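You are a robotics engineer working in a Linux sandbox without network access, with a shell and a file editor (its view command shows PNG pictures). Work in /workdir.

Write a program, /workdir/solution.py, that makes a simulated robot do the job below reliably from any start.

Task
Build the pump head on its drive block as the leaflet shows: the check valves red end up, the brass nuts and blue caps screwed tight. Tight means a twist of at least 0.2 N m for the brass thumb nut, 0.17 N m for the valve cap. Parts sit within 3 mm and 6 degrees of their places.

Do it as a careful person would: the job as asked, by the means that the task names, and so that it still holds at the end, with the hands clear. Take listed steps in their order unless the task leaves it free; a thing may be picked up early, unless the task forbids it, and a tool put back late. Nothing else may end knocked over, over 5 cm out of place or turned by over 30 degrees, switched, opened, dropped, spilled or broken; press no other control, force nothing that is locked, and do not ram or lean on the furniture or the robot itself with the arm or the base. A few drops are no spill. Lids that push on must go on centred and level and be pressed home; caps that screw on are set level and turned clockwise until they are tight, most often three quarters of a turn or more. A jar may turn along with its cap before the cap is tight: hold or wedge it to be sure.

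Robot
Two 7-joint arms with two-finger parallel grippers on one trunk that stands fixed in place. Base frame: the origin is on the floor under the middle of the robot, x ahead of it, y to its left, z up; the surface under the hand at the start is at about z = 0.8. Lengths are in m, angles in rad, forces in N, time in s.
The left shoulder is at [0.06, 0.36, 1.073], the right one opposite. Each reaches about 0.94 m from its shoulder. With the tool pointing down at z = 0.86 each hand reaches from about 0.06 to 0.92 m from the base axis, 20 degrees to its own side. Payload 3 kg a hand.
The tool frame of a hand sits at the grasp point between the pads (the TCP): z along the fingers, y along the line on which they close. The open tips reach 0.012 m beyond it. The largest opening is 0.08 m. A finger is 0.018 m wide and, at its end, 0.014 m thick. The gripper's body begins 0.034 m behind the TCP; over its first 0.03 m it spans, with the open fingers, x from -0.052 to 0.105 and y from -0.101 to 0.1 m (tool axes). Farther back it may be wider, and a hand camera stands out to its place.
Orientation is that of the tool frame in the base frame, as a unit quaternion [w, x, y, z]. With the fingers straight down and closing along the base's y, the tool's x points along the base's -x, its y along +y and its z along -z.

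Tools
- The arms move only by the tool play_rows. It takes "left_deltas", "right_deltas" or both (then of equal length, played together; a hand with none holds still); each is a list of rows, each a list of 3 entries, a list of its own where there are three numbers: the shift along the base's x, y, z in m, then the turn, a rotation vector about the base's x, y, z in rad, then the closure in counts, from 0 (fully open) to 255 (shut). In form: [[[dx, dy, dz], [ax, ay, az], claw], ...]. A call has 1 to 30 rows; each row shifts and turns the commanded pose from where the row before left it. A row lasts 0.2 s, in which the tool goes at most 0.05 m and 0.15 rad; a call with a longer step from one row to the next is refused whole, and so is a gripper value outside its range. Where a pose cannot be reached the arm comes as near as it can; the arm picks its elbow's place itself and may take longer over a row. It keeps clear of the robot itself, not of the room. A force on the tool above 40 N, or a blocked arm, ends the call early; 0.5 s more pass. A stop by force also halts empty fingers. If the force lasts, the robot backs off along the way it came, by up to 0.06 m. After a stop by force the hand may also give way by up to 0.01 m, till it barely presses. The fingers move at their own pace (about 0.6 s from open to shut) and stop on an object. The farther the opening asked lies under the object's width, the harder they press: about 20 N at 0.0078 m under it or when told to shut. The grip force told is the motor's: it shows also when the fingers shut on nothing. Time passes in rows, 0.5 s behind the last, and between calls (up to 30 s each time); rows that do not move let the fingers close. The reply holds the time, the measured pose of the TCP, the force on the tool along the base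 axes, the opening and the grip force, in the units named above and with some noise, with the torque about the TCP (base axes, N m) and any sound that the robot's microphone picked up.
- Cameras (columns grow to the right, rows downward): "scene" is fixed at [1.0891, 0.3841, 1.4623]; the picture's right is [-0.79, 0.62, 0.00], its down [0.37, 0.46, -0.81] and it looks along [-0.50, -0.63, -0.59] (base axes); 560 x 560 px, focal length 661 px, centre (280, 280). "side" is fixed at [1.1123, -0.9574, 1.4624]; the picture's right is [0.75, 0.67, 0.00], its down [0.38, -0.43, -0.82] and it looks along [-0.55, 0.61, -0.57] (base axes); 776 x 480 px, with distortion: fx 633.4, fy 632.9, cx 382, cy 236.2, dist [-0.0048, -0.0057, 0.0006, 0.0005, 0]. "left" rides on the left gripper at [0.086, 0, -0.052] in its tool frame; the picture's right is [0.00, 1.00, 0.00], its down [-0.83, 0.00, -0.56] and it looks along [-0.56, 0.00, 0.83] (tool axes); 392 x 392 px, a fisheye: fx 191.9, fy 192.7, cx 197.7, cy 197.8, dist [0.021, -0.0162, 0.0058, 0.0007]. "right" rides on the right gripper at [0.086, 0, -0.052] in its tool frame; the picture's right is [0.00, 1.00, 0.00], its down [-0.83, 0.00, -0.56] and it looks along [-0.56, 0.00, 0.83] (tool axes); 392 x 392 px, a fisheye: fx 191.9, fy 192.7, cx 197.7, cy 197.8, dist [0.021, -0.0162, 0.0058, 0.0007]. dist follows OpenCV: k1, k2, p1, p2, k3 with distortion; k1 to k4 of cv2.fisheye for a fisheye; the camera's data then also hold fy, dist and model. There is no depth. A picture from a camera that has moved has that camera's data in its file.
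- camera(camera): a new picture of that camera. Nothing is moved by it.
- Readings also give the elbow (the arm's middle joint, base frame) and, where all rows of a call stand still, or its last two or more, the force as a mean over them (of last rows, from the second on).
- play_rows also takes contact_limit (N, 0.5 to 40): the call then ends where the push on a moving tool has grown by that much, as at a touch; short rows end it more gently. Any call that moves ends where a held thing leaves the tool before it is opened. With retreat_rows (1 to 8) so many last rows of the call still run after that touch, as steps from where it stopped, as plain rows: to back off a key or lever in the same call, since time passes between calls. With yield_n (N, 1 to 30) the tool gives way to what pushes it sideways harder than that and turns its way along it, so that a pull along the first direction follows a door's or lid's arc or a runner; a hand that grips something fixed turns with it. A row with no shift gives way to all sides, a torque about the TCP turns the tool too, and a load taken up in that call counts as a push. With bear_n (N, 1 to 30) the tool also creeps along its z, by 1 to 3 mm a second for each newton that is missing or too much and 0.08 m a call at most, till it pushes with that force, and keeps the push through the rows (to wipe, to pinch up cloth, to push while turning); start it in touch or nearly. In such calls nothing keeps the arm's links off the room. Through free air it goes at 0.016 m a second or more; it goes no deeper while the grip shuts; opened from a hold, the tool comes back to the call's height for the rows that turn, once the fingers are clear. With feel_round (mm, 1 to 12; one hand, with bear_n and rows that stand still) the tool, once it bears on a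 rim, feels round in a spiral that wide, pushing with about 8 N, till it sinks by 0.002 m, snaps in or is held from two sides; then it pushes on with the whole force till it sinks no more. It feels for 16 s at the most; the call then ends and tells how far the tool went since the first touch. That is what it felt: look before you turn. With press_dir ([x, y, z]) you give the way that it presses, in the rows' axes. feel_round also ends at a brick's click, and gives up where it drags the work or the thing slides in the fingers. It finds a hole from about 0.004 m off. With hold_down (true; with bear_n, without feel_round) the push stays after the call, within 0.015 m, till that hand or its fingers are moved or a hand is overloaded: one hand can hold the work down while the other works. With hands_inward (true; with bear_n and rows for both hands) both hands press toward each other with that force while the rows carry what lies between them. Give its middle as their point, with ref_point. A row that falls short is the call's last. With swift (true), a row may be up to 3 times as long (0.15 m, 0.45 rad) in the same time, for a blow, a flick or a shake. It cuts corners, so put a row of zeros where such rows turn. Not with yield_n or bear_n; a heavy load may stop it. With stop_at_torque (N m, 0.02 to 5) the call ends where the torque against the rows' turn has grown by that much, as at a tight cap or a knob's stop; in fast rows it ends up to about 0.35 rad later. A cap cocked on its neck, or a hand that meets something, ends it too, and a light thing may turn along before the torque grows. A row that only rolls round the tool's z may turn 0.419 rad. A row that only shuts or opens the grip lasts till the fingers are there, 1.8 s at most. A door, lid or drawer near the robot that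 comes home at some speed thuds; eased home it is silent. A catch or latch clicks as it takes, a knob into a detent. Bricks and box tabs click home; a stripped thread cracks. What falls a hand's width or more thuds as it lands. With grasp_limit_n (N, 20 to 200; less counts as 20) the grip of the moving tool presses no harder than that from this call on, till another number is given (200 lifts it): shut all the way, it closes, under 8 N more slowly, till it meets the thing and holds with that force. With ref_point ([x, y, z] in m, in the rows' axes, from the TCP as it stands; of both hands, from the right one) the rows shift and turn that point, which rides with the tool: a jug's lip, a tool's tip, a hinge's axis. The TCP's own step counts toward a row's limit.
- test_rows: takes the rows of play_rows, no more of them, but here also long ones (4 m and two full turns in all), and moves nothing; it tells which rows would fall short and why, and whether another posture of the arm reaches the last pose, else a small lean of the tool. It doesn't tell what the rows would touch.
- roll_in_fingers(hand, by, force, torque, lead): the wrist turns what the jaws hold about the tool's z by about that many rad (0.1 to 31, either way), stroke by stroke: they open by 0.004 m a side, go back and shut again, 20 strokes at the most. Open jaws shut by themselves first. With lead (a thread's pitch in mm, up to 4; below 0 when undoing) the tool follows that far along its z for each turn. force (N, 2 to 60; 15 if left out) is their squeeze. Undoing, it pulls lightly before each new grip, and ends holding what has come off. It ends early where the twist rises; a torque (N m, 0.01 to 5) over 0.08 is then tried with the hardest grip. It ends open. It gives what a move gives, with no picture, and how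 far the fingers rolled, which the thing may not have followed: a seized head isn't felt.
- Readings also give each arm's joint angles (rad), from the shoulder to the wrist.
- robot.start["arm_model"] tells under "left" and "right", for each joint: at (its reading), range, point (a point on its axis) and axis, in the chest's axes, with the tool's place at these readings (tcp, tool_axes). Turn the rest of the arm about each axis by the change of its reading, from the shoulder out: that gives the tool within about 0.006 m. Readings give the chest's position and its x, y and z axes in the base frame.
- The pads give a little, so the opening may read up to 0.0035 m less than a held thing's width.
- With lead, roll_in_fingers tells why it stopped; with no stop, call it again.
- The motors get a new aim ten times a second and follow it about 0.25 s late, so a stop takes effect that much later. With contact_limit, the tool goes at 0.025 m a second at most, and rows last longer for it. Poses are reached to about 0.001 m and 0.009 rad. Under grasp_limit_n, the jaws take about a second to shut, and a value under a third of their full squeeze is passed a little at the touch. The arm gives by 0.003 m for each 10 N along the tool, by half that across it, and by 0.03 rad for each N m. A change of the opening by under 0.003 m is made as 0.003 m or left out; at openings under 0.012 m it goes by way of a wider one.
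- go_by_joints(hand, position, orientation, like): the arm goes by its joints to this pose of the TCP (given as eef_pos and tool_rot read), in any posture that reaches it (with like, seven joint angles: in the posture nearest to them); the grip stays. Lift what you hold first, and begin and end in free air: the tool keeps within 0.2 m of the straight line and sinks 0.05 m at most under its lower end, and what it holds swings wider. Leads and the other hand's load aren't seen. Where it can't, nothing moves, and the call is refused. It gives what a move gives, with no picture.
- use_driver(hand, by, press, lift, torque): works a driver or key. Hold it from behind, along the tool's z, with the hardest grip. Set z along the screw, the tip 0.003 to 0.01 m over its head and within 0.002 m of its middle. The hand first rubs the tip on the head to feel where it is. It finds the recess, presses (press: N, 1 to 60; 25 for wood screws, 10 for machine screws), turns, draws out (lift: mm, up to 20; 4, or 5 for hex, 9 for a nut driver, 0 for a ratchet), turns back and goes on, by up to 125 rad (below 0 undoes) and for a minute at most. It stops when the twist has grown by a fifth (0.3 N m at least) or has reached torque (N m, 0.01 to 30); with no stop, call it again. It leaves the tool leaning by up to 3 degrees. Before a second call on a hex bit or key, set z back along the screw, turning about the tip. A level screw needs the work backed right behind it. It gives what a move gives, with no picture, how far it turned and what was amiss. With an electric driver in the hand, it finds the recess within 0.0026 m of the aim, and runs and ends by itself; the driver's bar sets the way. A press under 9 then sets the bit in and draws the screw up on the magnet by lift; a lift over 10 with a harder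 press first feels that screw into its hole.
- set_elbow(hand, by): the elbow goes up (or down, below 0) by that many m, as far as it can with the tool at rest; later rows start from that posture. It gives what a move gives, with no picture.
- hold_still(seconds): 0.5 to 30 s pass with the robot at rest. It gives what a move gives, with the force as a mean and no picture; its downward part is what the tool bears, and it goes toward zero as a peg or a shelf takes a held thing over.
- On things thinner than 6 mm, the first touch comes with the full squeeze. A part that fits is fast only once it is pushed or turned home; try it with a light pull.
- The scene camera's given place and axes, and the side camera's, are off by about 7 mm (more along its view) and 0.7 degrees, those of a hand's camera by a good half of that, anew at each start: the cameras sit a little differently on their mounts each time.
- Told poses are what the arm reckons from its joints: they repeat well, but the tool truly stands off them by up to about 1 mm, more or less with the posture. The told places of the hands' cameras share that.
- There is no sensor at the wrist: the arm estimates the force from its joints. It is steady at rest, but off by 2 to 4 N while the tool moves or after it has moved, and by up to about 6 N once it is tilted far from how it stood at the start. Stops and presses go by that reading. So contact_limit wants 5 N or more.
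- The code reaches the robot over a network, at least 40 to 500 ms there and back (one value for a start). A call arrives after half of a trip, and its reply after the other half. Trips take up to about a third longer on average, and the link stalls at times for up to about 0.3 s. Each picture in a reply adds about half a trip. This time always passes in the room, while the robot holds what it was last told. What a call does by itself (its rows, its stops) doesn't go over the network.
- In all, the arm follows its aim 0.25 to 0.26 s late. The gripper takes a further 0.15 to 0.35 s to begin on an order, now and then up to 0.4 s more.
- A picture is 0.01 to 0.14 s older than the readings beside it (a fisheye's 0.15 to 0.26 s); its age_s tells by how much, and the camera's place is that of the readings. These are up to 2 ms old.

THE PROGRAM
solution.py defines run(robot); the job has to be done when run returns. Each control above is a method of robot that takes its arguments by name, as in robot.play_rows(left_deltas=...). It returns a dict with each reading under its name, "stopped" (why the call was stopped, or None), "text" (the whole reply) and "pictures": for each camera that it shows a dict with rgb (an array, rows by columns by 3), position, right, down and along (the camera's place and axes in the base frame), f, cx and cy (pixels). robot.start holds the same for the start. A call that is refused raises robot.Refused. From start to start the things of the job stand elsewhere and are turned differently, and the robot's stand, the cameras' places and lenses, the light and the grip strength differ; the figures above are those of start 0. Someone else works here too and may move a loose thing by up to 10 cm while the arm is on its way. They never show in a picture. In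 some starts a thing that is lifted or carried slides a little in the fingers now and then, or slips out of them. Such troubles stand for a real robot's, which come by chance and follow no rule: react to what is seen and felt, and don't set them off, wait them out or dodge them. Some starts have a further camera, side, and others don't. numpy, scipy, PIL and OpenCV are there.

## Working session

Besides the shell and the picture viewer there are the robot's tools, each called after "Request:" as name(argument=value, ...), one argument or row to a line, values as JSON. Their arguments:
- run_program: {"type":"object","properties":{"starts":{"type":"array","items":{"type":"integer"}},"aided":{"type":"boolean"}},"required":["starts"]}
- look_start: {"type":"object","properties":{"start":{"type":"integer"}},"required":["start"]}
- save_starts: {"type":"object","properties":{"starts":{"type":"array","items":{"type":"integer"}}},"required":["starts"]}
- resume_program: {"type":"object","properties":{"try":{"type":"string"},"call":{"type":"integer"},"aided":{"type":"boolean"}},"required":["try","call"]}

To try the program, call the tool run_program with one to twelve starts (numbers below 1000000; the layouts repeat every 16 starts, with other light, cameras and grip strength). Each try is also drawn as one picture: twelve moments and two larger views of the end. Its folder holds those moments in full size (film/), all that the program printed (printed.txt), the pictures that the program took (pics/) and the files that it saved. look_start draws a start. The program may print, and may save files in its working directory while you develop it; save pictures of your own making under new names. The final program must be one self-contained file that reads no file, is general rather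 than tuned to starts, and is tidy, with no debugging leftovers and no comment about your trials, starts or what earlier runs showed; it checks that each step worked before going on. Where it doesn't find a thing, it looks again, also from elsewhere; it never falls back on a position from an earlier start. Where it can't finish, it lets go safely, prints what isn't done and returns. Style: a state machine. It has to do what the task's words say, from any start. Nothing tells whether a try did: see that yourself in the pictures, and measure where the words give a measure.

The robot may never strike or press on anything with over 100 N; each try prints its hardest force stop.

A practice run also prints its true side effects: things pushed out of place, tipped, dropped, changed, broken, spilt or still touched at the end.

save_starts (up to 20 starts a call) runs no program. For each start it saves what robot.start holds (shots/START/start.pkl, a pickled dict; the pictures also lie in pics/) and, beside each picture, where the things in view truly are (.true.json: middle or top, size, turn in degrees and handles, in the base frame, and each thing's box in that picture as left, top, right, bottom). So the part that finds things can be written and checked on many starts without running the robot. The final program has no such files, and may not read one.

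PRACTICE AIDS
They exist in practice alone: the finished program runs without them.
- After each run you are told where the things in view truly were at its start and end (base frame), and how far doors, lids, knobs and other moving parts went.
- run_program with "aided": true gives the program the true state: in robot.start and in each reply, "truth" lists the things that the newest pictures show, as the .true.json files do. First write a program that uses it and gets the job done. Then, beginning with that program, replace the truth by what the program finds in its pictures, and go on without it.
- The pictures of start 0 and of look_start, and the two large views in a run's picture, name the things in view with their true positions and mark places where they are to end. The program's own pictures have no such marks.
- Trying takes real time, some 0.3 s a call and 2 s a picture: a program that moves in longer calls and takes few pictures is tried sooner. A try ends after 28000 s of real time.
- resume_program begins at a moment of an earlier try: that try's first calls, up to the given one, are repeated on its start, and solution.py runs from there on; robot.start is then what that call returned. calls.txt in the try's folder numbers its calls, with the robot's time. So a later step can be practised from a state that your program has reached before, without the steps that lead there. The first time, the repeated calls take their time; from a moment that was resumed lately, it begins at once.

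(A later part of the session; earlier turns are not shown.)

Request:
run_program(
  starts=[0,1,2,3,4,5,6,7,9,12,13,15],
  aided=true,
)

```text
start 0: the simulator could not run this start; take another

start 1: the program ran to its end; ended at 131 s after 83 calls; force stops 0; side effects: none; picture: runs/024_start1/film.png
truly, at the start (base frame, m): pump drive block middle [0.665, -0.298, 0.852], turned -67.0 degrees; wash plate middle [0.819, -0.367, 0.809], turned 91.0 degrees; pump head middle [0.612, -0.525, 0.821], turned 67.0 degrees; piston middle [0.535, -0.092, 0.839], turned 124.0 degrees; piston seal middle [0.899, 0.036, 0.804], turned 69.0 degrees; check valve middle [0.827, -0.142, 0.812], turned 143.0 degrees; piston middle [0.51, -0.055, 0.839], turned 124.0 degrees; piston seal middle [0.927, -0.228, 0.804], turned 151.0 degrees; check valve middle [0.547, 0.198, 0.812], turned 43.0 degrees; link capillary middle [0.673, 0.132, 0.823], turned -164.0 degrees; brass thumb nut middle [0.727, -0.111, 0.808], turned 102.0 degrees; valve cap middle [0.902, 0.141, 0.813], turned -106.0 degrees; brass thumb nut middle [0.61, -0.036, 0.808], turned 127.0 degrees; valve cap middle [0.834, -0.22, 0.813], turned 128.0 degrees; leaflet middle [0.434, -0.412, 0.933], turned 89.0 degrees; piston holder middle [0.493, -0.03, 0.81], turned 124.0 degrees
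truly, at the end (base frame, m): pump drive block middle [0.665, -0.298, 0.852], turned -67.0 degrees; wash plate middle [0.819, -0.367, 0.809], turned 91.0 degrees; pump head middle [0.612, -0.525, 0.821], turned 67.0 degrees; piston middle [0.535, -0.092, 0.839], turned 124.0 degrees; piston seal middle [0.899, 0.036, 0.804], turned 69.0 degrees; check valve middle [0.827, -0.142, 0.812], turned 143.0 degrees; piston middle [0.51, -0.055, 0.839], turned 124.0 degrees; piston seal middle [0.927, -0.228, 0.804], turned 151.0 degrees; check valve middle [0.547, 0.198, 0.812], turned 43.0 degrees; link capillary middle [0.673, 0.132, 0.823], turned -164.0 degrees; brass thumb nut middle [0.727, -0.111, 0.808], turned 102.0 degrees; valve cap middle [0.902, 0.141, 0.813], turned -106.0 degrees; brass thumb nut middle [0.61, -0.036, 0.808], turned 127.0 degrees; valve cap middle [0.834, -0.22, 0.813], turned 128.0 degrees; leaflet middle [0.434, -0.41, 0.933], turned 89.0 degrees; piston holder middle [0.493, -0.03, 0.81], turned 124.0 degrees
44 calibrate: the left arm did not get through (stopped in row 26 (left hand): the arm was blocked (forearm on something outside); the commanded pose is now the measured one)
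45 survey: the left arm did not get through (out of reach)
46 survey: the left arm did not get through (out of reach)
47 survey: the left arm did not get through (out of reach)
48 survey: the left arm did not get through (out of reach)
49 survey: the left arm did not get through (out of reach)
50 survey: the left arm did not get through (out of reach)
51 survey: the left arm did not get through (out of reach)
52 survey: the left arm did not get through (out of reach)
53 survey: the left arm did not get through (out of reach)
54 survey: the left arm did not get through (out of reach)
56 survey: the left arm did not get through (out of reach)
57 survey: the left arm has no clear way
58 survey: the left arm has no clear way
59 survey: the left arm has no clear way
60 finish: the left arm has no clear way
60 not done: a piston is not fitted
60 not done: a piston is not fitted
60 not done: a wash plate is not fitted
60 not done: a piston seal is not fitted
60 not done: a piston seal is not fitted
60 not done: a pump head is not fitted
60 not done: a brass thumb nut is not fitted
60 not done: a brass thumb nut is not fitted
60 not done: a check valve is not fitted
60 not done: a check valve is not fitted
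60 not done: a valve cap is not fitted
60 not done: a valve cap is not fitted
60 not done: a link capillary is not fitted

start 2: the program ran to its end; ended at 660 s after 443 calls; force stops 0; side effects: none; picture: runs/024_start2/film.png
truly, at the start (base frame, m): pump drive block middle [0.662, -0.306, 0.852], turned 89.0 degrees; wash plate middle [0.944, -0.438, 0.809], turned 89.0 degrees; pump head middle [0.614, -0.616, 0.821], turned -66.0 degrees; piston middle [0.552, -0.127, 0.839], turned 97.0 degrees; piston seal middle [0.575, -0.273, 0.804], turned 159.0 degrees; check valve middle [0.79, -0.197, 0.812], turned -168.0 degrees; piston middle [0.546, -0.083, 0.839], turned 97.0 degrees; piston seal middle [0.751, -0.029, 0.804], turned 46.0 degrees; check valve middle [0.613, 0.044, 0.812], turned 151.0 degrees; link capillary middle [0.599, 0.134, 0.823], turned 13.0 degrees; brass thumb nut middle [0.767, -0.368, 0.808], turned 124.0 degrees; valve cap middle [0.816, -0.131, 0.813], turned -144.0 degrees; brass thumb nut middle [0.582, -0.451, 0.808], turned 131.0 degrees; valve cap middle [0.78, -0.444, 0.813], turned -106.0 degrees; leaflet middle [0.421, -0.482, 0.933], turned 89.0 degrees; piston holder middle [0.542, -0.053, 0.81], turned 97.0 degrees
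truly, at the end (base frame, m): pump drive block middle [0.662, -0.306, 0.852], turned 89.0 degrees; wash plate middle [0.944, -0.438, 0.809], turned 89.0 degrees; pump head middle [0.614, -0.616, 0.821], turned -66.0 degrees; piston middle [0.752, -0.32, 0.807], turned -46.0 degrees; piston seal middle [0.575, -0.273, 0.804], turned 159.0 degrees; check valve middle [0.79, -0.197, 0.812], turned -168.0 degrees; piston middle [0.662, -0.331, 0.859], turned 76.0 degrees; piston seal middle [0.751, -0.029, 0.804], turned 46.0 degrees; check valve middle [0.613, 0.044, 0.812], turned 151.0 degrees; link capillary middle [0.599, 0.134, 0.823], turned 13.0 degrees; brass thumb nut middle [0.767, -0.368, 0.808], turned 124.0 degrees; valve cap middle [0.816, -0.131, 0.813], turned -144.0 degrees; brass thumb nut middle [0.582, -0.451, 0.808], turned 131.0 degrees; valve cap middle [0.78, -0.444, 0.813], turned -106.0 degrees; leaflet middle [0.421, -0.482, 0.933], turned 89.0 degrees
101 pick: the piston has slid in the fingers
124 carry: the piston has slid in the fingers
192 insert: the piston has slid in the fingers
205 the piston is not where it was
215 no piston is known
248 no piston is known
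281 no piston is known
315 no piston is known
317 not done: a piston is not fitted
317 not done: a wash plate is not fitted
317 not done: a piston seal is not fitted
317 not done: a piston seal is not fitted
317 not done: a pump head is not fitted
317 not done: a brass thumb nut is not fitted
317 not done: a brass thumb nut is not fitted
317 not done: a check valve is not fitted
317 not done: a check valve is not fitted
317 not done: a valve cap is not fitted
317 not done: a valve cap is not fitted
317 not done: a link capillary is not fitted

start 3: the program ran to its end; ended at 777 s after 460 calls; force stops 0; side effects: none; picture: runs/024_start3/film.png
truly, at the start (base frame, m): pump drive block middle [0.653, -0.193, 0.852], turned 108.0 degrees; wash plate middle [0.933, -0.281, 0.809], turned 15.0 degrees; pump head middle [0.628, -0.478, 0.821], turned 53.0 degrees; piston middle [0.574, -0.013, 0.839], turned 81.0 degrees; piston seal middle [0.726, 0.185, 0.804], turned 38.0 degrees; check valve middle [0.788, -0.029, 0.812], turned 64.0 degrees; piston middle [0.581, 0.032, 0.839], turned 81.0 degrees; piston seal middle [0.886, -0.021, 0.804], turned 0.0 degrees; check valve middle [0.847, 0.064, 0.812], turned -137.0 degrees; link capillary middle [0.672, 0.141, 0.823], turned 5.0 degrees; brass thumb nut middle [0.862, -0.19, 0.808], turned -14.0 degrees; valve cap middle [0.777, -0.104, 0.813], turned -104.0 degrees; brass thumb nut middle [0.477, -0.126, 0.808], turned -159.0 degrees; valve cap middle [0.796, -0.263, 0.813], turned 73.0 degrees; leaflet middle [0.428, -0.369, 0.933], turned 90.0 degrees; piston holder middle [0.586, 0.061, 0.81], turned 81.0 degrees
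truly, at the end (base frame, m): pump drive block middle [0.653, -0.193, 0.852], turned 108.0 degrees; wash plate middle [0.933, -0.281, 0.809], turned 15.0 degrees; pump head middle [0.628, -0.478, 0.821], turned 53.0 degrees; piston middle [0.661, -0.217, 0.859], turned 63.0 degrees; piston seal middle [0.726, 0.185, 0.804], turned 38.0 degrees; check valve middle [0.788, -0.029, 0.812], turned 64.0 degrees; piston middle [0.645, -0.169, 0.859], turned 51.0 degrees; piston seal middle [0.886, -0.021, 0.804], turned 0.0 degrees; check valve middle [0.847, 0.064, 0.812], turned -137.0 degrees; link capillary middle [0.672, 0.141, 0.823], turned 5.0 degrees; brass thumb nut middle [0.862, -0.19, 0.808], turned -14.0 degrees; valve cap middle [0.777, -0.104, 0.813], turned -104.0 degrees; brass thumb nut middle [0.477, -0.126, 0.808], turned -159.0 degrees; valve cap middle [0.796, -0.263, 0.813], turned 73.0 degrees; leaflet middle [0.428, -0.369, 0.933], turned 90.0 degrees
106 insert: the piston has slid in the fingers
108 set_down: the piston has slid in the fingers
166 pick: the piston has slid in the fingers
186 pick: the piston has slid in the fingers
198 the piston is not where it was
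231 carry: the piston has slid in the fingers
243 the piston is not where it was
279 insert: the piston has slid in the fingers
281 set_down: the piston has slid in the fingers
312 insert: the piston has slid in the fingers
314 set_down: the piston has slid in the fingers
343 insert: the piston has slid in the fingers
348 not done: a piston is not fitted
348 not done: a wash plate is not fitted
348 not done: a piston seal is not fitted
348 not done: a piston seal is not fitted
348 not done: a pump head is not fitted
348 not done: a brass thumb nut is not fitted
348 not done: a brass thumb nut is not fitted
348 not done: a check valve is not fitted
348 not done: a check valve is not fitted
348 not done: a valve cap is not fitted
348 not done: a valve cap is not fitted
348 not done: a link capillary is not fitted

start 4: the simulator could not run this start; take another

start 5: the simulator could not run this start; take another

start 6: the simulator could not run this start; take another

start 7: the program ran to its end; ended at 584 s after 415 calls; force stops 0; side effects: none; picture: runs/024_start7/film.png
truly, at the start (base frame, m): pump drive block middle [0.727, -0.25, 0.852], turned -166.0 degrees; wash plate middle [0.639, -0.625, 0.809], turned -154.0 degrees; pump head middle [0.676, -0.466, 0.821], turned 58.0 degrees; piston middle [0.543, -0.051, 0.839], turned 93.0 degrees; piston seal middle [0.609, 0.004, 0.804], turned 15.0 degrees; check valve middle [0.595, -0.101, 0.812], turned 44.0 degrees; piston middle [0.541, -0.006, 0.839], turned 93.0 degrees; piston seal middle [0.58, -0.154, 0.804], turned -80.0 degrees; check valve middle [0.906, -0.089, 0.812], turned 130.0 degrees; link capillary middle [0.751, -0.024, 0.823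], turned 4.0 degrees; brass thumb nut middle [0.573, -0.194, 0.808], turned -108.0 degrees; valve cap middle [0.401, 0.033, 0.813], turned 47.0 degrees; brass thumb nut middle [0.748, -0.068, 0.808], turned 147.0 degrees; valve cap middle [0.632, 0.057, 0.813], turned -30.0 degrees; leaflet middle [0.44, -0.523, 0.933], turned 90.0 degrees; piston holder middle [0.539, 0.024, 0.81], turned 93.0 degrees
truly, at the end (base frame, m): pump drive block middle [0.727, -0.25, 0.852], turned -166.0 degrees; wash plate middle [0.639, -0.625, 0.809], turned -154.0 degrees; pump head middle [0.676, -0.466, 0.821], turned 58.0 degrees; piston middle [0.703, -0.256, 0.859], turned 70.0 degrees; piston seal middle [0.609, 0.004, 0.804], turned 15.0 degrees; check valve middle [0.595, -0.101, 0.812], turned 44.0 degrees; piston middle [0.545, -0.033, 0.827], turned -1.0 degrees; piston seal middle [0.58, -0.154, 0.804], turned -80.0 degrees; check valve middle [0.906, -0.089, 0.812], turned 130.0 degrees; link capillary middle [0.751, -0.024, 0.823], turned 4.0 degrees; brass thumb nut middle [0.573, -0.194, 0.808], turned -108.0 degrees; valve cap middle [0.401, 0.033, 0.813], turned 47.0 degrees; brass thumb nut middle [0.748, -0.068, 0.808], turned 147.0 degrees; valve cap middle [0.632, 0.057, 0.813], turned -30.0 degrees; leaflet middle [0.44, -0.523, 0.933], turned 90.0 degrees
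135 carry: the right arm did not get through (stopped in row 5 (right hand): the held thing left the tool; the commanded pose is now the measured one)
147 no piston is known
180 no piston is known
213 no piston is known
249 no piston is known
285 no piston is known
287 not done: a piston is not fitted
287 not done: a wash plate is not fitted
287 not done: a piston seal is not fitted
287 not done: a piston seal is not fitted
287 not done: a pump head is not fitted
287 not done: a brass thumb nut is not fitted
287 not done: a brass thumb nut is not fitted
287 not done: a check valve is not fitted
287 not done: a check valve is not fitted
287 not done: a valve cap is not fitted
287 not done: a valve cap is not fitted
287 not done: a link capillary is not fitted

start 9: the program ran to its end; ended at 591 s after 417 calls; force stops 0; side effects: none; picture: runs/024_start9/film.png
truly, at the start (base frame, m): pump drive block middle [0.713, -0.225, 0.852], turned -116.0 degrees; wash plate middle [0.592, -0.464, 0.809], turned -97.0 degrees; pump head middle [0.66, -0.54, 0.821], turned 84.0 degrees; piston middle [0.606, -0.048, 0.839], turned 95.0 degrees; piston seal middle [0.538, -0.057, 0.804], turned 29.0 degrees; check valve middle [0.662, -0.402, 0.812], turned -114.0 degrees; piston middle [0.602, -0.004, 0.839], turned 95.0 degrees; piston seal middle [0.849, 0.141, 0.804], turned -74.0 degrees; check valve middle [0.874, 0.016, 0.812], turned -29.0 degrees; link capillary middle [0.694, 0.069, 0.823], turned -15.0 degrees; brass thumb nut middle [0.919, -0.185, 0.808], turned 53.0 degrees; valve cap middle [0.563, -0.102, 0.813], turned -13.0 degrees; brass thumb nut middle [0.562, -0.213, 0.808], turned -74.0 degrees; valve cap middle [0.519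, -0.008, 0.813], turned -78.0 degrees; leaflet middle [0.428, -0.428, 0.933], turned 90.0 degrees; piston holder middle [0.6, 0.026, 0.81], turned 95.0 degrees
truly, at the end (base frame, m): pump drive block middle [0.713, -0.225, 0.852], turned -116.0 degrees; wash plate middle [0.592, -0.464, 0.809], turned -97.0 degrees; pump head middle [0.66, -0.54, 0.821], turned 84.0 degrees; piston middle [0.611, -0.064, 0.827], turned -77.0 degrees; piston seal middle [0.538, -0.057, 0.804], turned 29.0 degrees; check valve middle [0.662, -0.402, 0.812], turned -114.0 degrees; piston middle [0.702, -0.248, 0.859], turned 77.0 degrees; piston seal middle [0.849, 0.141, 0.804], turned -74.0 degrees; check valve middle [0.874, 0.016, 0.812], turned -29.0 degrees; link capillary middle [0.694, 0.069, 0.823], turned -15.0 degrees; brass thumb nut middle [0.919, -0.185, 0.808], turned 53.0 degrees; valve cap middle [0.563, -0.102, 0.813], turned -13.0 degrees; brass thumb nut middle [0.562, -0.213, 0.808], turned -74.0 degrees; valve cap middle [0.519, -0.008, 0.813], turned -78.0 degrees; leaflet middle [0.428, -0.428, 0.933], turned 90.0 degrees
104 carry: the right arm did not get through (stopped in row 7 (right hand): the held thing left the tool; the commanded pose is now the measured one)
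153 no piston is known
186 no piston is known
220 no piston is known
254 no piston is known
287 no piston is known
289 not done: a piston is not fitted
289 not done: a wash plate is not fitted
289 not done: a piston seal is not fitted
289 not done: a piston seal is not fitted
289 not done: a pump head is not fitted
289 not done: a brass thumb nut is not fitted
289 not done: a brass thumb nut is not fitted
289 not done: a check valve is not fitted
289 not done: a check valve is not fitted
289 not done: a valve cap is not fitted
289 not done: a valve cap is not fitted
289 not done: a link capillary is not fitted

start 12: the simulator could not run this start; take another

start 13: the program ran to its end; ended at 431 s after 370 calls; force stops 0; side effects: none; picture: runs/024_start13/film.png
truly, at the start (base frame, m): pump drive block middle [0.601, -0.089, 0.852], turned 142.0 degrees; wash plate middle [0.705, -0.243, 0.809], turned 9.0 degrees; pump head middle [0.675, -0.368, 0.821], turned 90.0 degrees; piston middle [0.587, 0.089, 0.839], turned 94.0 degrees; piston seal middle [0.74, 0.267, 0.804], turned 23.0 degrees; check valve middle [0.534, 0.172, 0.812], turned 151.0 degrees; piston middle [0.584, 0.134, 0.839], turned 94.0 degrees; piston seal middle [0.499, 0.197, 0.804], turned 176.0 degrees; check valve middle [0.437, 0.163, 0.812], turned 50.0 degrees; link capillary middle [0.683, 0.256, 0.823], turned -51.0 degrees; brass thumb nut middle [0.505, -0.381, 0.808], turned 52.0 degrees; valve cap middle [0.791, -0.048, 0.813], turned 158.0 degrees; brass thumb nut middle [0.552, -0.33, 0.808], turned 2.0 degrees; valve cap middle [0.865, 0.169, 0.813], turned 152.0 degrees; piston holder middle [0.582, 0.164, 0.81], turned 94.0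 degrees; leaflet middle [0.365, -0.315, 0.933], turned 90.0 degrees
truly, at the end (base frame, m): pump drive block middle [0.601, -0.089, 0.852], turned 142.0 degrees; wash plate middle [0.705, -0.243, 0.809], turned 9.0 degrees; pump head middle [0.675, -0.368, 0.821], turned 90.0 degrees; piston middle [0.542, -0.184, 0.807], turned 172.0 degrees; piston seal middle [0.74, 0.267, 0.804], turned 23.0 degrees; check valve middle [0.534, 0.172, 0.812], turned 151.0 degrees; piston middle [0.48, 0.094, 0.833], turned 94.0 degrees; piston seal middle [0.499, 0.197, 0.804], turned 176.0 degrees; check valve middle [0.437, 0.163, 0.812], turned 50.0 degrees; link capillary middle [0.683, 0.256, 0.823], turned -51.0 degrees; brass thumb nut middle [0.505, -0.381, 0.808], turned 52.0 degrees; valve cap middle [0.791, -0.048, 0.813], turned 158.0 degrees; brass thumb nut middle [0.552, -0.33, 0.808], turned 2.0 degrees; valve cap middle [0.865, 0.169, 0.813], turned 152.0 degrees; leaflet middle [0.365, -0.315, 0.933], turned 90.0 degrees
97 carry: the piston has slid in the fingers
131 insert: the piston has slid in the fingers
143 the piston is not where it was
170 pick: the piston has slid in the fingers
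193 pick: the piston has slid in the fingers
205 the piston is not where it was
232 pick: the piston has slid in the fingers
244 the piston is not where it was
269 pick: the piston has slid in the fingers
276 not done: a piston is not fitted
276 not done: a piston is not fitted
276 not done: a wash plate is not fitted
276 not done: a piston seal is not fitted
276 not done: a piston seal is not fitted
276 not done: a pump head is not fitted
276 not done: a brass thumb nut is not fitted
276 not done: a brass thumb nut is not fitted
276 not done: a check valve is not fitted
276 not done: a check valve is not fitted
276 not done: a valve cap is not fitted
276 not done: a valve cap is not fitted
276 not done: a link capillary is not fitted

start 15: the program ran to its end; ended at 1885 s after 1307 calls; force stops 0; side effects: none; picture: runs/024_start15/film.png
truly, at the start (base frame, m): pump drive block middle [0.791, -0.375, 0.852], turned -26.0 degrees; wash plate middle [0.611, -0.592, 0.809], turned 107.0 degrees; pump head middle [0.616, -0.284, 0.821], turned -94.0 degrees; piston middle [0.543, -0.049, 0.839], turned 61.0 degrees; piston seal middle [0.488, -0.221, 0.804], turned -126.0 degrees; check valve middle [0.736, -0.12, 0.818], turned 70.0 degrees; piston middle [0.565, -0.009, 0.839], turned 61.0 degrees; piston seal middle [0.798, 0.081, 0.804], turned -70.0 degrees; check valve middle [0.736, 0.103, 0.812], turned 117.0 degrees; link capillary middle [0.546, -0.11, 0.823], turned 156.0 degrees; brass thumb nut middle [0.9, -0.525, 0.808], turned 27.0 degrees; valve cap middle [0.88, -0.179, 0.813], turned 2.0 degrees; brass thumb nut middle [0.79, -0.226, 0.808], turned -12.0 degrees; valve cap middle [0.918, -0.064, 0.813], turned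 -107.0 degrees; leaflet middle [0.425, -0.481, 0.933], turned 91.0 degrees; piston holder middle [0.579, 0.017, 0.81], turned 61.0 degrees
truly, at the end (base frame, m): pump drive block middle [0.79, -0.375, 0.852], turned -27.0 degrees; wash plate middle [0.79, -0.375, 0.859], turned -27.0 degrees; pump head middle [0.79, -0.375, 0.889], turned 154.0 degrees; piston middle [0.813, -0.386, 0.859], turned 17.0 degrees; piston seal middle [0.768, -0.364, 0.872], turned 177.0 degrees; check valve middle [0.702, -0.499, 0.805], turned 135.0 degrees; piston middle [0.768, -0.364, 0.859], turned -11.0 degrees; piston seal middle [0.813, -0.386, 0.872], turned -98.0 degrees; check valve middle [0.721, -0.479, 0.812], turned 107.0 degrees; link capillary middle [0.546, -0.11, 0.823], turned 156.0 degrees; brass thumb nut middle [0.729, -0.345, 0.904], turned -9.0 degrees; valve cap middle [0.88, -0.179, 0.813], turned 2.0 degrees; brass thumb nut middle [0.851, -0.405, 0.904], turned -52.0 degrees; valve cap middle [0.918, -0.064, 0.813], turned -107.0 degrees
145 carry: the piston has slid in the fingers
890 pick: the check valve has slid in the fingers
931 insert: the check valve has slid in the fingers
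933 set_down: the check valve has slid in the fingers
946 the check valve is not where it was
1007 insert: the check valve has slid in the fingers
1027 pick: the check valve has slid in the fingers
1061 insert: the check valve has slid in the fingers
1084 pick: the check valve has slid in the fingers
1091 not done: a check valve is not fitted
1091 not done: a check valve is not fitted
1091 not done: a valve cap is not fitted
1091 not done: a valve cap is not fitted
1091 not done: a link capillary is not fitted
1091 not done: a brass thumb nut was not felt to be tight
```

```bash
cd /workdir; ls runs/024_start*/ -d; du -sh runs/024*; ls runs/024_start3; grep -n -E "hold|slide|!!|^ *[0-9]+ [A-Z]" runs/024_start3/log.txt | sed -n 4,75p | cut -c1-190
```

```text
runs/024_start0/
runs/024_start1/
runs/024_start12/
runs/024_start13/
runs/024_start15/
runs/024_start2/
runs/024_start3/
runs/024_start4/
runs/024_start5/
runs/024_start6/
runs/024_start7/
runs/024_start9/
12M	runs/024_start0
14M	runs/024_start1
11M	runs/024_start12
45M	runs/024_start13
111M	runs/024_start15
56M	runs/024_start2
56M	runs/024_start3
9.5M	runs/024_start4
32M	runs/024_start5
54M	runs/024_start6
53M	runs/024_start7
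57M	runs/024_start9
calls.pkl
calls.txt
film
film.png
log.txt
pics
printed.txt
rec0.pkl
rec1.pkl
solution.py
9:  80   stock piston holder [0.77[0.585 0.061] 0.41[ 0.917 -0.288] 0.38[ 0.947 -0.275] 0.22[ 1.087 -0.723]] 
10:  80   stock valve holder [0.82[0.699 0.01 ] 0.46[ 0.979 -0.27 ] 0.45[ 0.893 -0.294] 0.41[ 0.931 -0.283]] 
19:  80 PLAN t202  
20:  80 APPROACH t202 piston@[ 0.5732 -0.0131  0.8042]/81.1 right [ 0.573 -0.013  0.841  4.557  0.     0.   ] spot None
22:  87 PICK t221 piston@[ 0.5737 -0.0125  0.8042]/81.1 
24:  96   hold [-0.06 -0.01 -0.  ] sup 0.66 w 0.013 [#40] <true [ 0.4 -0.4  2.3] z0.831 yaw81 tilt1>
25:  96     slide 0.68 [-3.2  0.   3. ] [0.2 4.1 0. ]
26:  96 CARRY t236 piston@[ 0.5736 -0.0125  0.8287]/81.1 
27:  98   hold [0.13 0.29 0.23] sup 0.55 w 0.013 [#41] <true [0.1 0.2 1.8] z0.931 yaw62 tilt1>
28:  98     slide 0.64 [-1.1 -0.1  1.8] [ 0.1 -2.1  0. ]
29: 100   hold [0.36 0.21 0.66] sup 0.62 w 0.013 [#42] <true [-0.4 -0.5  1.7] z0.931 yaw63 tilt1>
30: 100     slide 0.70 [-1.7 -0.   1.5] [ 0.1 -3.1 -0. ]
31: 102   hold [0.11 0.38 0.24] sup 0.56 w 0.013 [#43] <true [ 0.  -0.6  2.1] z0.931 yaw63 tilt1>
32: 102     slide 0.66 [ 0.  -0.1  1.1] [ 0.  -1.9  0. ]
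34: 102 INSERT t251 piston@[ 0.66   -0.2174  0.9289]/62.5 
35: 106   hold [0.1  0.38 0.18] sup 0.49 w 0.013 [#44] <true [ 0.5 -0.3  2.1] z0.855 yaw63 tilt1>
36: 106     slide 0.65 [-11.4  -0.    7.8] [  0.2 -14.2   0. ]
37: 106 !! insert: the piston has slid in the fingers
38: 106 RECOVER t259 piston@[ 0.6595 -0.2167  0.8529]/62.8 
39: 106 SET_DOWN t259 piston@[ 0.6595 -0.2167  0.8529]/62.8 right [ 0.574 -0.013  0.841 -1.725  0.     0.001] spot [ 0.78 -0.18]
40: 108   hold [ 0.05 -0.24 -0.02] sup 0.56 w 0.013 [#45] <true [-3.8 -8.2 12.6] z0.826 yaw63 tilt14>
41: 108     slide 0.73 [ 9.4  0.1 -5.3] [-0.1 11.7 -0.1]
42: 108 !! set_down: the piston has slid in the fingers
43: 108 RECOVER t265 piston@[ 0.7798 -0.1798  0.8144]/62.9 
44: 108 SET_DOWN t265 piston@[ 0.7798 -0.1798  0.8144]/62.9 right [ 0.574 -0.013  0.841 -1.725  0.     0.001] spot [ 0.78 -0.18]
45: 110   hold [ 0.01  0.   -0.  ] sup 0.74 w 0.013 [#46] <true [-0.1 -1.5  4.7] z0.82 yaw63 tilt2>
46: 110     slide 0.74 [ 0.6 -0.  -0.5] [ 0.  -0.7 -0. ]
47: 113 PLAN t279 piston@[ 0.7799 -0.1806  0.8   ]/62.9 
48: 113 APPROACH t279 piston@[ 0.7799 -0.1806  0.8   ]/62.9 right [ 0.78  -0.181  0.837  4.24   0.     0.   ] spot None
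50: 120 PICK t292 piston@[ 0.7787 -0.1831  0.7978]/62.9 
52: 131   hold [0.29 0.33 0.65] sup 0.69 w 0.0131 [#51] <true [-0.  -0.4  1.6] z0.824 yaw63 tilt0>
53: 131     slide 0.72 [-2.1  0.1  1.5] [-0.1 -2.6 -0. ]
54: 131 CARRY t311 piston@[ 0.7788 -0.1835  0.8224]/62.9 
55: 133   hold [ 0.38 -0.08  0.65] sup 0.56 w 0.0131 [#52] <true [0.2 0.2 1.9] z0.93 yaw63 tilt0>
56: 133     slide 0.61 [-4.   0.   2.6] [ 0.  -4.2  0. ]
57: 135   hold [0.26 0.04 0.53] sup 0.65 w 0.0131 [#53] <true [ 0.3 -0.2  2.4] z0.931 yaw63 tilt0>
58: 135     slide 0.70 [-1.9 -0.   1.4] [-0.  -3.4  0. ]
59: 137   hold [0.31 0.17 0.58] sup 0.61 w 0.0131 [#54] <true [0.  0.1 1.7] z0.93 yaw63 tilt0>
60: 137     slide 0.64 [-0.8  0.   0.7] [-0.2 -2.2 -0. ]
62: 137 INSERT t325 piston@[ 0.6599 -0.2171  0.9283]/62.7 
63: 140   hold [ 0.38 -0.01  0.59] sup 0.55 w 0.0131 [#55] <true [ 1.  -0.2  2.6] z0.856 yaw63 tilt0>
64: 140     slide 0.66 [-12.6   0.1   7.6] [  0.1 -13.9   0. ]
67: 142   hold [0.06 0.03 0.11] sup 0.48 w 0.0131 [#56] <true [0.8 0.  1.8] z0.837 yaw63 tilt0>
68: 142     slide 0.52 [-5.2  0.1  3.8] [0.1 3.1 0. ]
69: 142 LET_GO t335 piston@[ 0.6601 -0.217   0.8352]/62.7 
70: 144 INSPECT t340 piston@[ 0.6601 -0.2168  0.8246]/62.8 
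74: 151 PLAN t354  
75: 151 APPROACH t354 piston@[0.5804 0.0314 0.8043]/81.1 right [0.58  0.031 0.841 4.557 0.    0.   ] spot None
77: 157 PICK t367 piston@[0.5805 0.0318 0.8041]/81.1 
79: 166   hold [0.   0.21 0.09] sup 0.54 w 0.013 [#64] <true [ 0.3 -0.3  1.4] z0.83 yaw81 tilt1>
80: 166     slide 0.67 [-0.2 -0.1  1.7] [ 0.3 -2.1  0. ]
81: 166 !! pick: the piston has slid in the fingers
82: 166 RECOVER t384 piston@[0.5805 0.0322 0.8286]/81.0 
83: 166 SET_DOWN t384 piston@[0.5805 0.0322 0.8286]/81.0 right [ 0.581  0.032  0.841 -1.726  0.001  0.   ] spot [0.5  0.06]
84: 168   hold [-0.07  0.18 -0.01] sup 0.61 w 0.013 [#65] <true [-0.1 -0.2  3.5] z0.819 yaw81 tilt2>
85: 168     slide 0.65 [-2.2  0.1  1.2] [-0.1 -2.5 -0. ]
86: 171 PLAN t397 piston@[0.5001 0.0591 0.8   ]/81.1 
87: 171 APPROACH t397 piston@[0.5001 0.0591 0.8   ]/81.1 right [0.5   0.059 0.837 4.558 0.    0.   ] spot None
89: 178 PICK t410 piston@[0.4999 0.0577 0.7981]/81.1 
91: 186   hold [-0.06  0.47  0.07] sup 0.51 w 0.013 [#70] <true [ 0.  -0.3  2.3] z0.824 yaw81 tilt1>
92: 186     slide 0.66 [-2.8  0.   3.1] [-0.1 -3.9 -0. ]
93: 186 !! pick: the piston has slid in the fingers
94: 186 RECOVER t425 piston@[0.5001 0.0573 0.8227]/81.1 
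95: 186 SET_DOWN t425 piston@[0.5001 0.0573 0.8227]/81.1 right [ 0.5    0.058  0.835 -1.726 -0.     0.   ] spot [0.48 0.06]
96: 188   hold [ 0.02 -0.06 -0.03] sup 0.63 w 0.013 [#71] <true [ 0.2 -3.   4.9] z0.82 yaw81 tilt4>
97: 188     slide 0.64 [ 1.6 -0.  -1.1] [ 0.1  0.8 -0. ]
98: 191 PLAN t438 piston@[0.48   0.0598 0.8   ]/81.0 
99: 191 APPROACH t438 piston@[0.48   0.0598 0.8   ]/81.0 right [0.48  0.06  0.837 4.817 0.    0.   ] spot None
101: 198 !! the piston is not where it was
102: 198 SEARCH t451 piston@[0.48   0.0598 0.8   ]/81.0 
103: 208   measure piston holder [-0.2  0.4 -0.3] merit 0.84 [#76 #77 #78 #79] <true [ 1.1 -0.1  0.3] z0.8 yaw81 tilt0>
105: 208 PLAN t472 piston@[0.4796 0.0549 0.7977]/81.0 
```

```bash
cd /workdir; for n in 0 4 5 6 12; do ls runs/024_start$n | tr '\n' ' '; ls runs/024_start$n/pics | wc -l; done; for n in 2 7 9 13; do echo == $n; grep -E "hold|calibrate|!!" runs/024_start$n/log.txt | grep -v -E "not done|holder" | cut -c1-230 | head -22; done
```

```text
pics printed.txt solution.py 92
pics printed.txt solution.py 80
pics printed.txt solution.py 280
pics printed.txt solution.py 390
pics printed.txt solution.py 80
== 2
  21   calibrate 0.6577 drive block@[ 0.6612 -0.3059  0.7962]/89.3 [#0 #1 #2 #3 #4 #5] [[  1.5  -7.8   0.9 -18.3  10.6  -3.6] [ 4.1  2.  -1.4 -5.1 -4.9  2. ]] <true [ 0.6 -0.1  3.3] z0.8 yaw89 tilt0>
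  33   calibrate 0.6490 drive block@[ 0.6612 -0.3055  0.7989]/89.4 [#8 #9 #10 #11 #12 #13] [[ 1.4  1.8 -4.3 -3.6  0.9 -0.4]] <true [ 0.6 -0.5  0.6] z0.8 yaw89 tilt0>
  51   calibrate 0.6384 drive block@[ 0.6622 -0.3055  0.7991]/89.4 [#14 #15 #16 #17 #18 #19] [[-1.   3.3  6.5  4.7  4.6 -1.5]] <true [-0.  -0.6  0.4] z0.8 yaw89 tilt0>
 101   hold [0.19 0.13 0.36] sup 0.51 w 0.013 [#40] <true [-0.2  0.3  1.9] z0.831 yaw97 tilt1>
 101 !! pick: the piston has slid in the fingers
 103   hold [0.   0.05 0.01] sup 0.72 w 0.013 [#41] <true [-0.6 -2.4  5.7] z0.82 yaw98 tilt4>
 122   hold [0.33 0.06 0.56] sup 0.69 w 0.013 [#46] <true [-0.5 -0.2  1.9] z0.831 yaw97 tilt1>
 124   hold [0.14 0.37 0.26] sup 0.57 w 0.013 [#47] <true [-0.   0.3  1.3] z0.93 yaw75 tilt1>
 124 !! carry: the piston has slid in the fingers
 126   hold [-0.06 -0.05 -0.05] sup 0.72 w 0.013 [#48] <true [ 0.2 -0.   3.7] z0.819 yaw75 tilt1>
 144   hold [0.06 0.39 0.15] sup 0.69 w 0.0128 [#53] <true [0.1 0.  1.5] z0.825 yaw75 tilt0>
 146   hold [0.05 0.08 0.15] sup 0.67 w 0.0128 [#54] <true [ 0.4 -0.2  2. ] z0.932 yaw75 tilt0>
 148   hold [ 0.1  -0.06  0.26] sup 0.63 w 0.0128 [#55] <true [0.4 0.  2. ] z0.932 yaw75 tilt0>
 150   hold [ 0.05 -0.01  0.12] sup 0.66 w 0.0128 [#56] <true [-0.1 -0.3  1.3] z0.932 yaw75 tilt0>
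 154   hold [0.05 0.04 0.13] sup 0.61 w 0.0128 [#57] <true [0.6 0.3 1.9] z0.855 yaw75 tilt0>
 156   hold [0.1  0.4  0.16] sup 0.51 w 0.0128 [#58] <true [0.4 0.4 2.3] z0.837 yaw75 tilt0>
 179   hold [0.19 0.46 0.37] sup 0.66 w 0.013 [#66] <true [ 0.2 -1.4  2.4] z0.825 yaw98 tilt0>
 181   hold [ 0.2  -0.06  0.35] sup 0.62 w 0.013 [#67] <true [-0.5 -1.2  1.8] z0.931 yaw60 tilt0>
 183   hold [0.24 0.   0.31] sup 0.66 w 0.013 [#68] <true [-0.7 -0.7  2.1] z0.931 yaw60 tilt0>
 185   hold [ 0.25 -0.09  0.42] sup 0.66 w 0.013 [#69] <true [-0.6 -1.2  3. ] z0.932 yaw60 tilt0>
 190   hold [ 0.24 -0.09  0.36] sup 0.63 w 0.013 [#70] <true [-0.4 -1.1  2.6] z0.856 yaw60 tilt0>
 192   hold [0.18 0.02 0.35] sup 0.50 w 0.013 [#71] <true [-1.2 -1.3  2.3] z0.838 yaw60 tilt1>
== 7
  21   calibrate 0.6376 drive block@[ 0.7269 -0.2506  0.798 ]/14.3 [#0 #1 #2 #3 #4 #5] [[-1.3  2.2 -5.2 -0.8  5.8 -5. ] [-1.1  1.6  0.  -7.   2.5 -8.3]] <true [0.1 0.2 1.5] z0.8 yaw-166 tilt0>
  33   calibrate 0.6558 drive block@[ 0.7268 -0.2502  0.7991]/14.2 [#8 #9 #10 #11 #12 #13] [[-2.6  0.7 -0.7 -8.6  5.1 -5.4]] <true [0.2 0.2 0.4] z0.8 yaw-166 tilt0>
  50   calibrate 0.6439 drive block@[ 0.727  -0.2507  0.7993]/14.2 [#14 #15 #16 #17 #18 #19] [[-0.   2.9 -3.7  5.3  2.1 -0.4]] <true [0.  0.4 0.2] z0.8 yaw-166 tilt0>
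  99   hold [-0.01 -0.14  0.14] sup 0.67 w 0.0131 [#40] <true [-0.5  0.3  1.7] z0.831 yaw93 tilt1>
 101   hold [0.32 0.3  0.62] sup 0.64 w 0.0131 [#41] <true [-0.1  0.9  2. ] z0.931 yaw74 tilt1>
 103   hold [0.25 0.17 0.61] sup 0.66 w 0.0131 [#42] <true [-0.9  0.1  1.8] z0.931 yaw74 tilt1>
 105   hold [0.26 0.4  0.62] sup 0.68 w 0.0131 [#43] <true [-0.5  0.3  2.3] z0.931 yaw74 tilt1>
 109   hold [0.21 0.4  0.57] sup 0.65 w 0.0131 [#44] <true [-0.5  0.4  1.8] z0.855 yaw74 tilt1>
 111   hold [0.18 0.33 0.36] sup 0.49 w 0.0131 [#45] <true [-0.6  0.3  2.3] z0.837 yaw74 tilt1>
 134   hold [0.04 0.02 0.21] sup 0.65 w 0.013 [#53] <true [-0.3  0.9  1.6] z0.83 yaw93 tilt1>
 135 !! carry: the right arm did not get through (stopped in row 5 (right hand): the held thing left the tool; the commanded pose is now the measured one)
 147 !! no piston is known
 180 !! no piston is known
 213 !! no piston is known
 249 !! no piston is known
 285 !! no piston is known
== 9
  21   calibrate 0.6634 drive block@[ 0.7126 -0.2237  0.7961]/63.6 [#0 #1 #2 #3 #4 #5] [[  1.2  -2.1 -11.6  -4.5   5.8  -6.9] [ 3.4 -0.2 -2.1 -3.4  0.9 -1.9]] <true [ 0.4 -1.2  3.4] z0.8 yaw-116 tilt0>
  33   calibrate 0.6293 drive block@[ 0.7123 -0.2244  0.799 ]/63.6 [#8 #9 #10 #11 #12 #13] [[ 1.7  1.3 -3.9  2.5  2.9 -1.5]] <true [ 0.6 -0.6  0.5] z0.8 yaw-116 tilt0>
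  51   calibrate 0.6230 drive block@[ 0.7132 -0.2255  0.7998]/63.6 [#14 #15 #16 #17 #18 #19] [[  0.4  -1.5 -15.    1.    8.1  -7.4]] <true [ 0.   0.2 -0.3] z0.8 yaw-116 tilt0>
 103   hold [0.31 0.33 0.56] sup 0.63 w 0.0132 [#40] <true [-0.2 -1.3  1.6] z0.831 yaw95 tilt1>
 104 !! carry: the right arm did not get through (stopped in row 7 (right hand): the held thing left the tool; the commanded pose is now the measured one)
 130   hold [0.24 0.32 0.42] sup 0.65 w 0.0132 [#50] <true [-0.3 -1.6  1.5] z0.831 yaw94 tilt1>
 132   hold [0.28 0.17 0.54] sup 0.64 w 0.0132 [#51] <true [-0.7 -1.3  1.3] z0.932 yaw78 tilt1>
 134   hold [0.2  0.35 0.28] sup 0.60 w 0.0132 [#52] <true [ 0.2 -1.9  1.5] z0.932 yaw78 tilt1>
 136   hold [0.3  0.16 0.61] sup 0.63 w 0.0132 [#53] <true [-0.3 -1.5  1.9] z0.932 yaw78 tilt1>
 142   hold [-0.03  0.27  0.07] sup 0.53 w 0.0132 [#54] <true [-0.5 -1.   1.7] z0.855 yaw78 tilt1>
 144   hold [ 0.    0.58 -0.04] sup 0.46 w 0.0132 [#55] <true [-0.2 -1.5  1.4] z0.836 yaw78 tilt1>
 153 !! no piston is known
 186 !! no piston is known
 220 !! no piston is known
 254 !! no piston is known
 287 !! no piston is known
== 13
  21   calibrate 0.6205 drive block@[ 0.5992 -0.0885  0.798 ]/142.5 [#0 #1 #2 #3 #4 #5] [[-1.6  0.2 -1.4 -1.   4.9  6.6] [  7.4   2.5  -3.8 -11.4  -5.5   3. ]] <true [ 1.7 -0.8  1.5] z0.8 yaw142 tilt0>
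  34   calibrate 0.6610 drive block@[ 0.5994 -0.0885  0.7988]/142.6 [#8 #9 #10 #11 #12 #13] [[ 4.5  4.7 -4.5 -2.9  2.6  3.3]] <true [ 1.4 -0.5  0.7] z0.8 yaw142 tilt0>
  47   calibrate 0.5991 drive block@[ 0.6015 -0.0882  0.8002]/142.5 [#14 #15 #16 #17 #18 #19] [[-2.4  1.3 -1.6 -2.2  5.   4.5]] <true [-0.6 -0.9 -0.7] z0.8 yaw142 tilt0>
  95   hold [ 0.15 -0.33  0.27] sup 0.62 w 0.0128 [#40] <true [0.8 0.5 0.7] z0.831 yaw94 tilt1>
  97   hold [0.17 0.42 0.29] sup 0.56 w 0.0128 [#41] <true [ 0.4 -0.3  0.9] z0.931 yaw97 tilt1>
  97 !! carry: the piston has slid in the fingers
  99   hold [-0.08 -0.12  0.01] sup 0.70 w 0.0128 [#42] <true [ 0.8 -0.2  3.2] z0.818 yaw97 tilt1>
 118   hold [ 0.2  -0.04  0.49] sup 0.68 w 0.013 [#47] <true [0.  0.  2.2] z0.825 yaw98 tilt1>
 120   hold [0.34 0.19 0.53] sup 0.70 w 0.013 [#48] <true [ 0.2 -0.4  2.1] z0.932 yaw113 tilt1>
 122   hold [ 0.2  -0.15  0.31] sup 0.66 w 0.013 [#49] <true [-0.   0.2  2.2] z0.932 yaw113 tilt1>
 124   hold [ 0.03  0.13 -0.  ] sup 0.65 w 0.013 [#50] <true [0.1 0.  1.8] z0.932 yaw113 tilt1>
 129   hold [ 0.22 -0.18  0.32] sup 0.65 w 0.013 [#51] <true [-0.  -0.1  2.4] z0.855 yaw113 tilt1>
 131   hold [0.15 0.2  0.28] sup 0.49 w 0.013 [#52] <true [ 0.2 -0.5  2.5] z0.837 yaw113 tilt1>
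 131 !! insert: the piston has slid in the fingers
 133   hold [-0.01 -0.2   0.  ] sup 0.56 w 0.013 [#53] <true [ -1.7 -11.8  18.2] z0.832 yaw115 tilt17>
 143 !! the piston is not where it was
 170   hold [ 0.12 -0.14  0.16] sup 0.57 w 0.0128 [#66] <true [ 0.5 -0.2  1.8] z0.831 yaw94 tilt1>
 170 !! pick: the piston has slid in the fingers
 172   hold [-0.09  0.22  0.02] sup 0.69 w 0.0128 [#67] <true [-0.3 -3.6  4.7] z0.819 yaw94 tilt5>
 193   hold [-0.08  0.16  0.07] sup 0.56 w 0.013 [#72] <true [0.4 0.6 1.8] z0.825 yaw94 tilt0>
 193 !! pick: the piston has slid in the fingers
 195   hold [-0.06  0.19 -0.  ] sup 0.65 w 0.013 [#73] <true [ 0.9 -5.5  6. ] z0.821 yaw94 tilt3>
```

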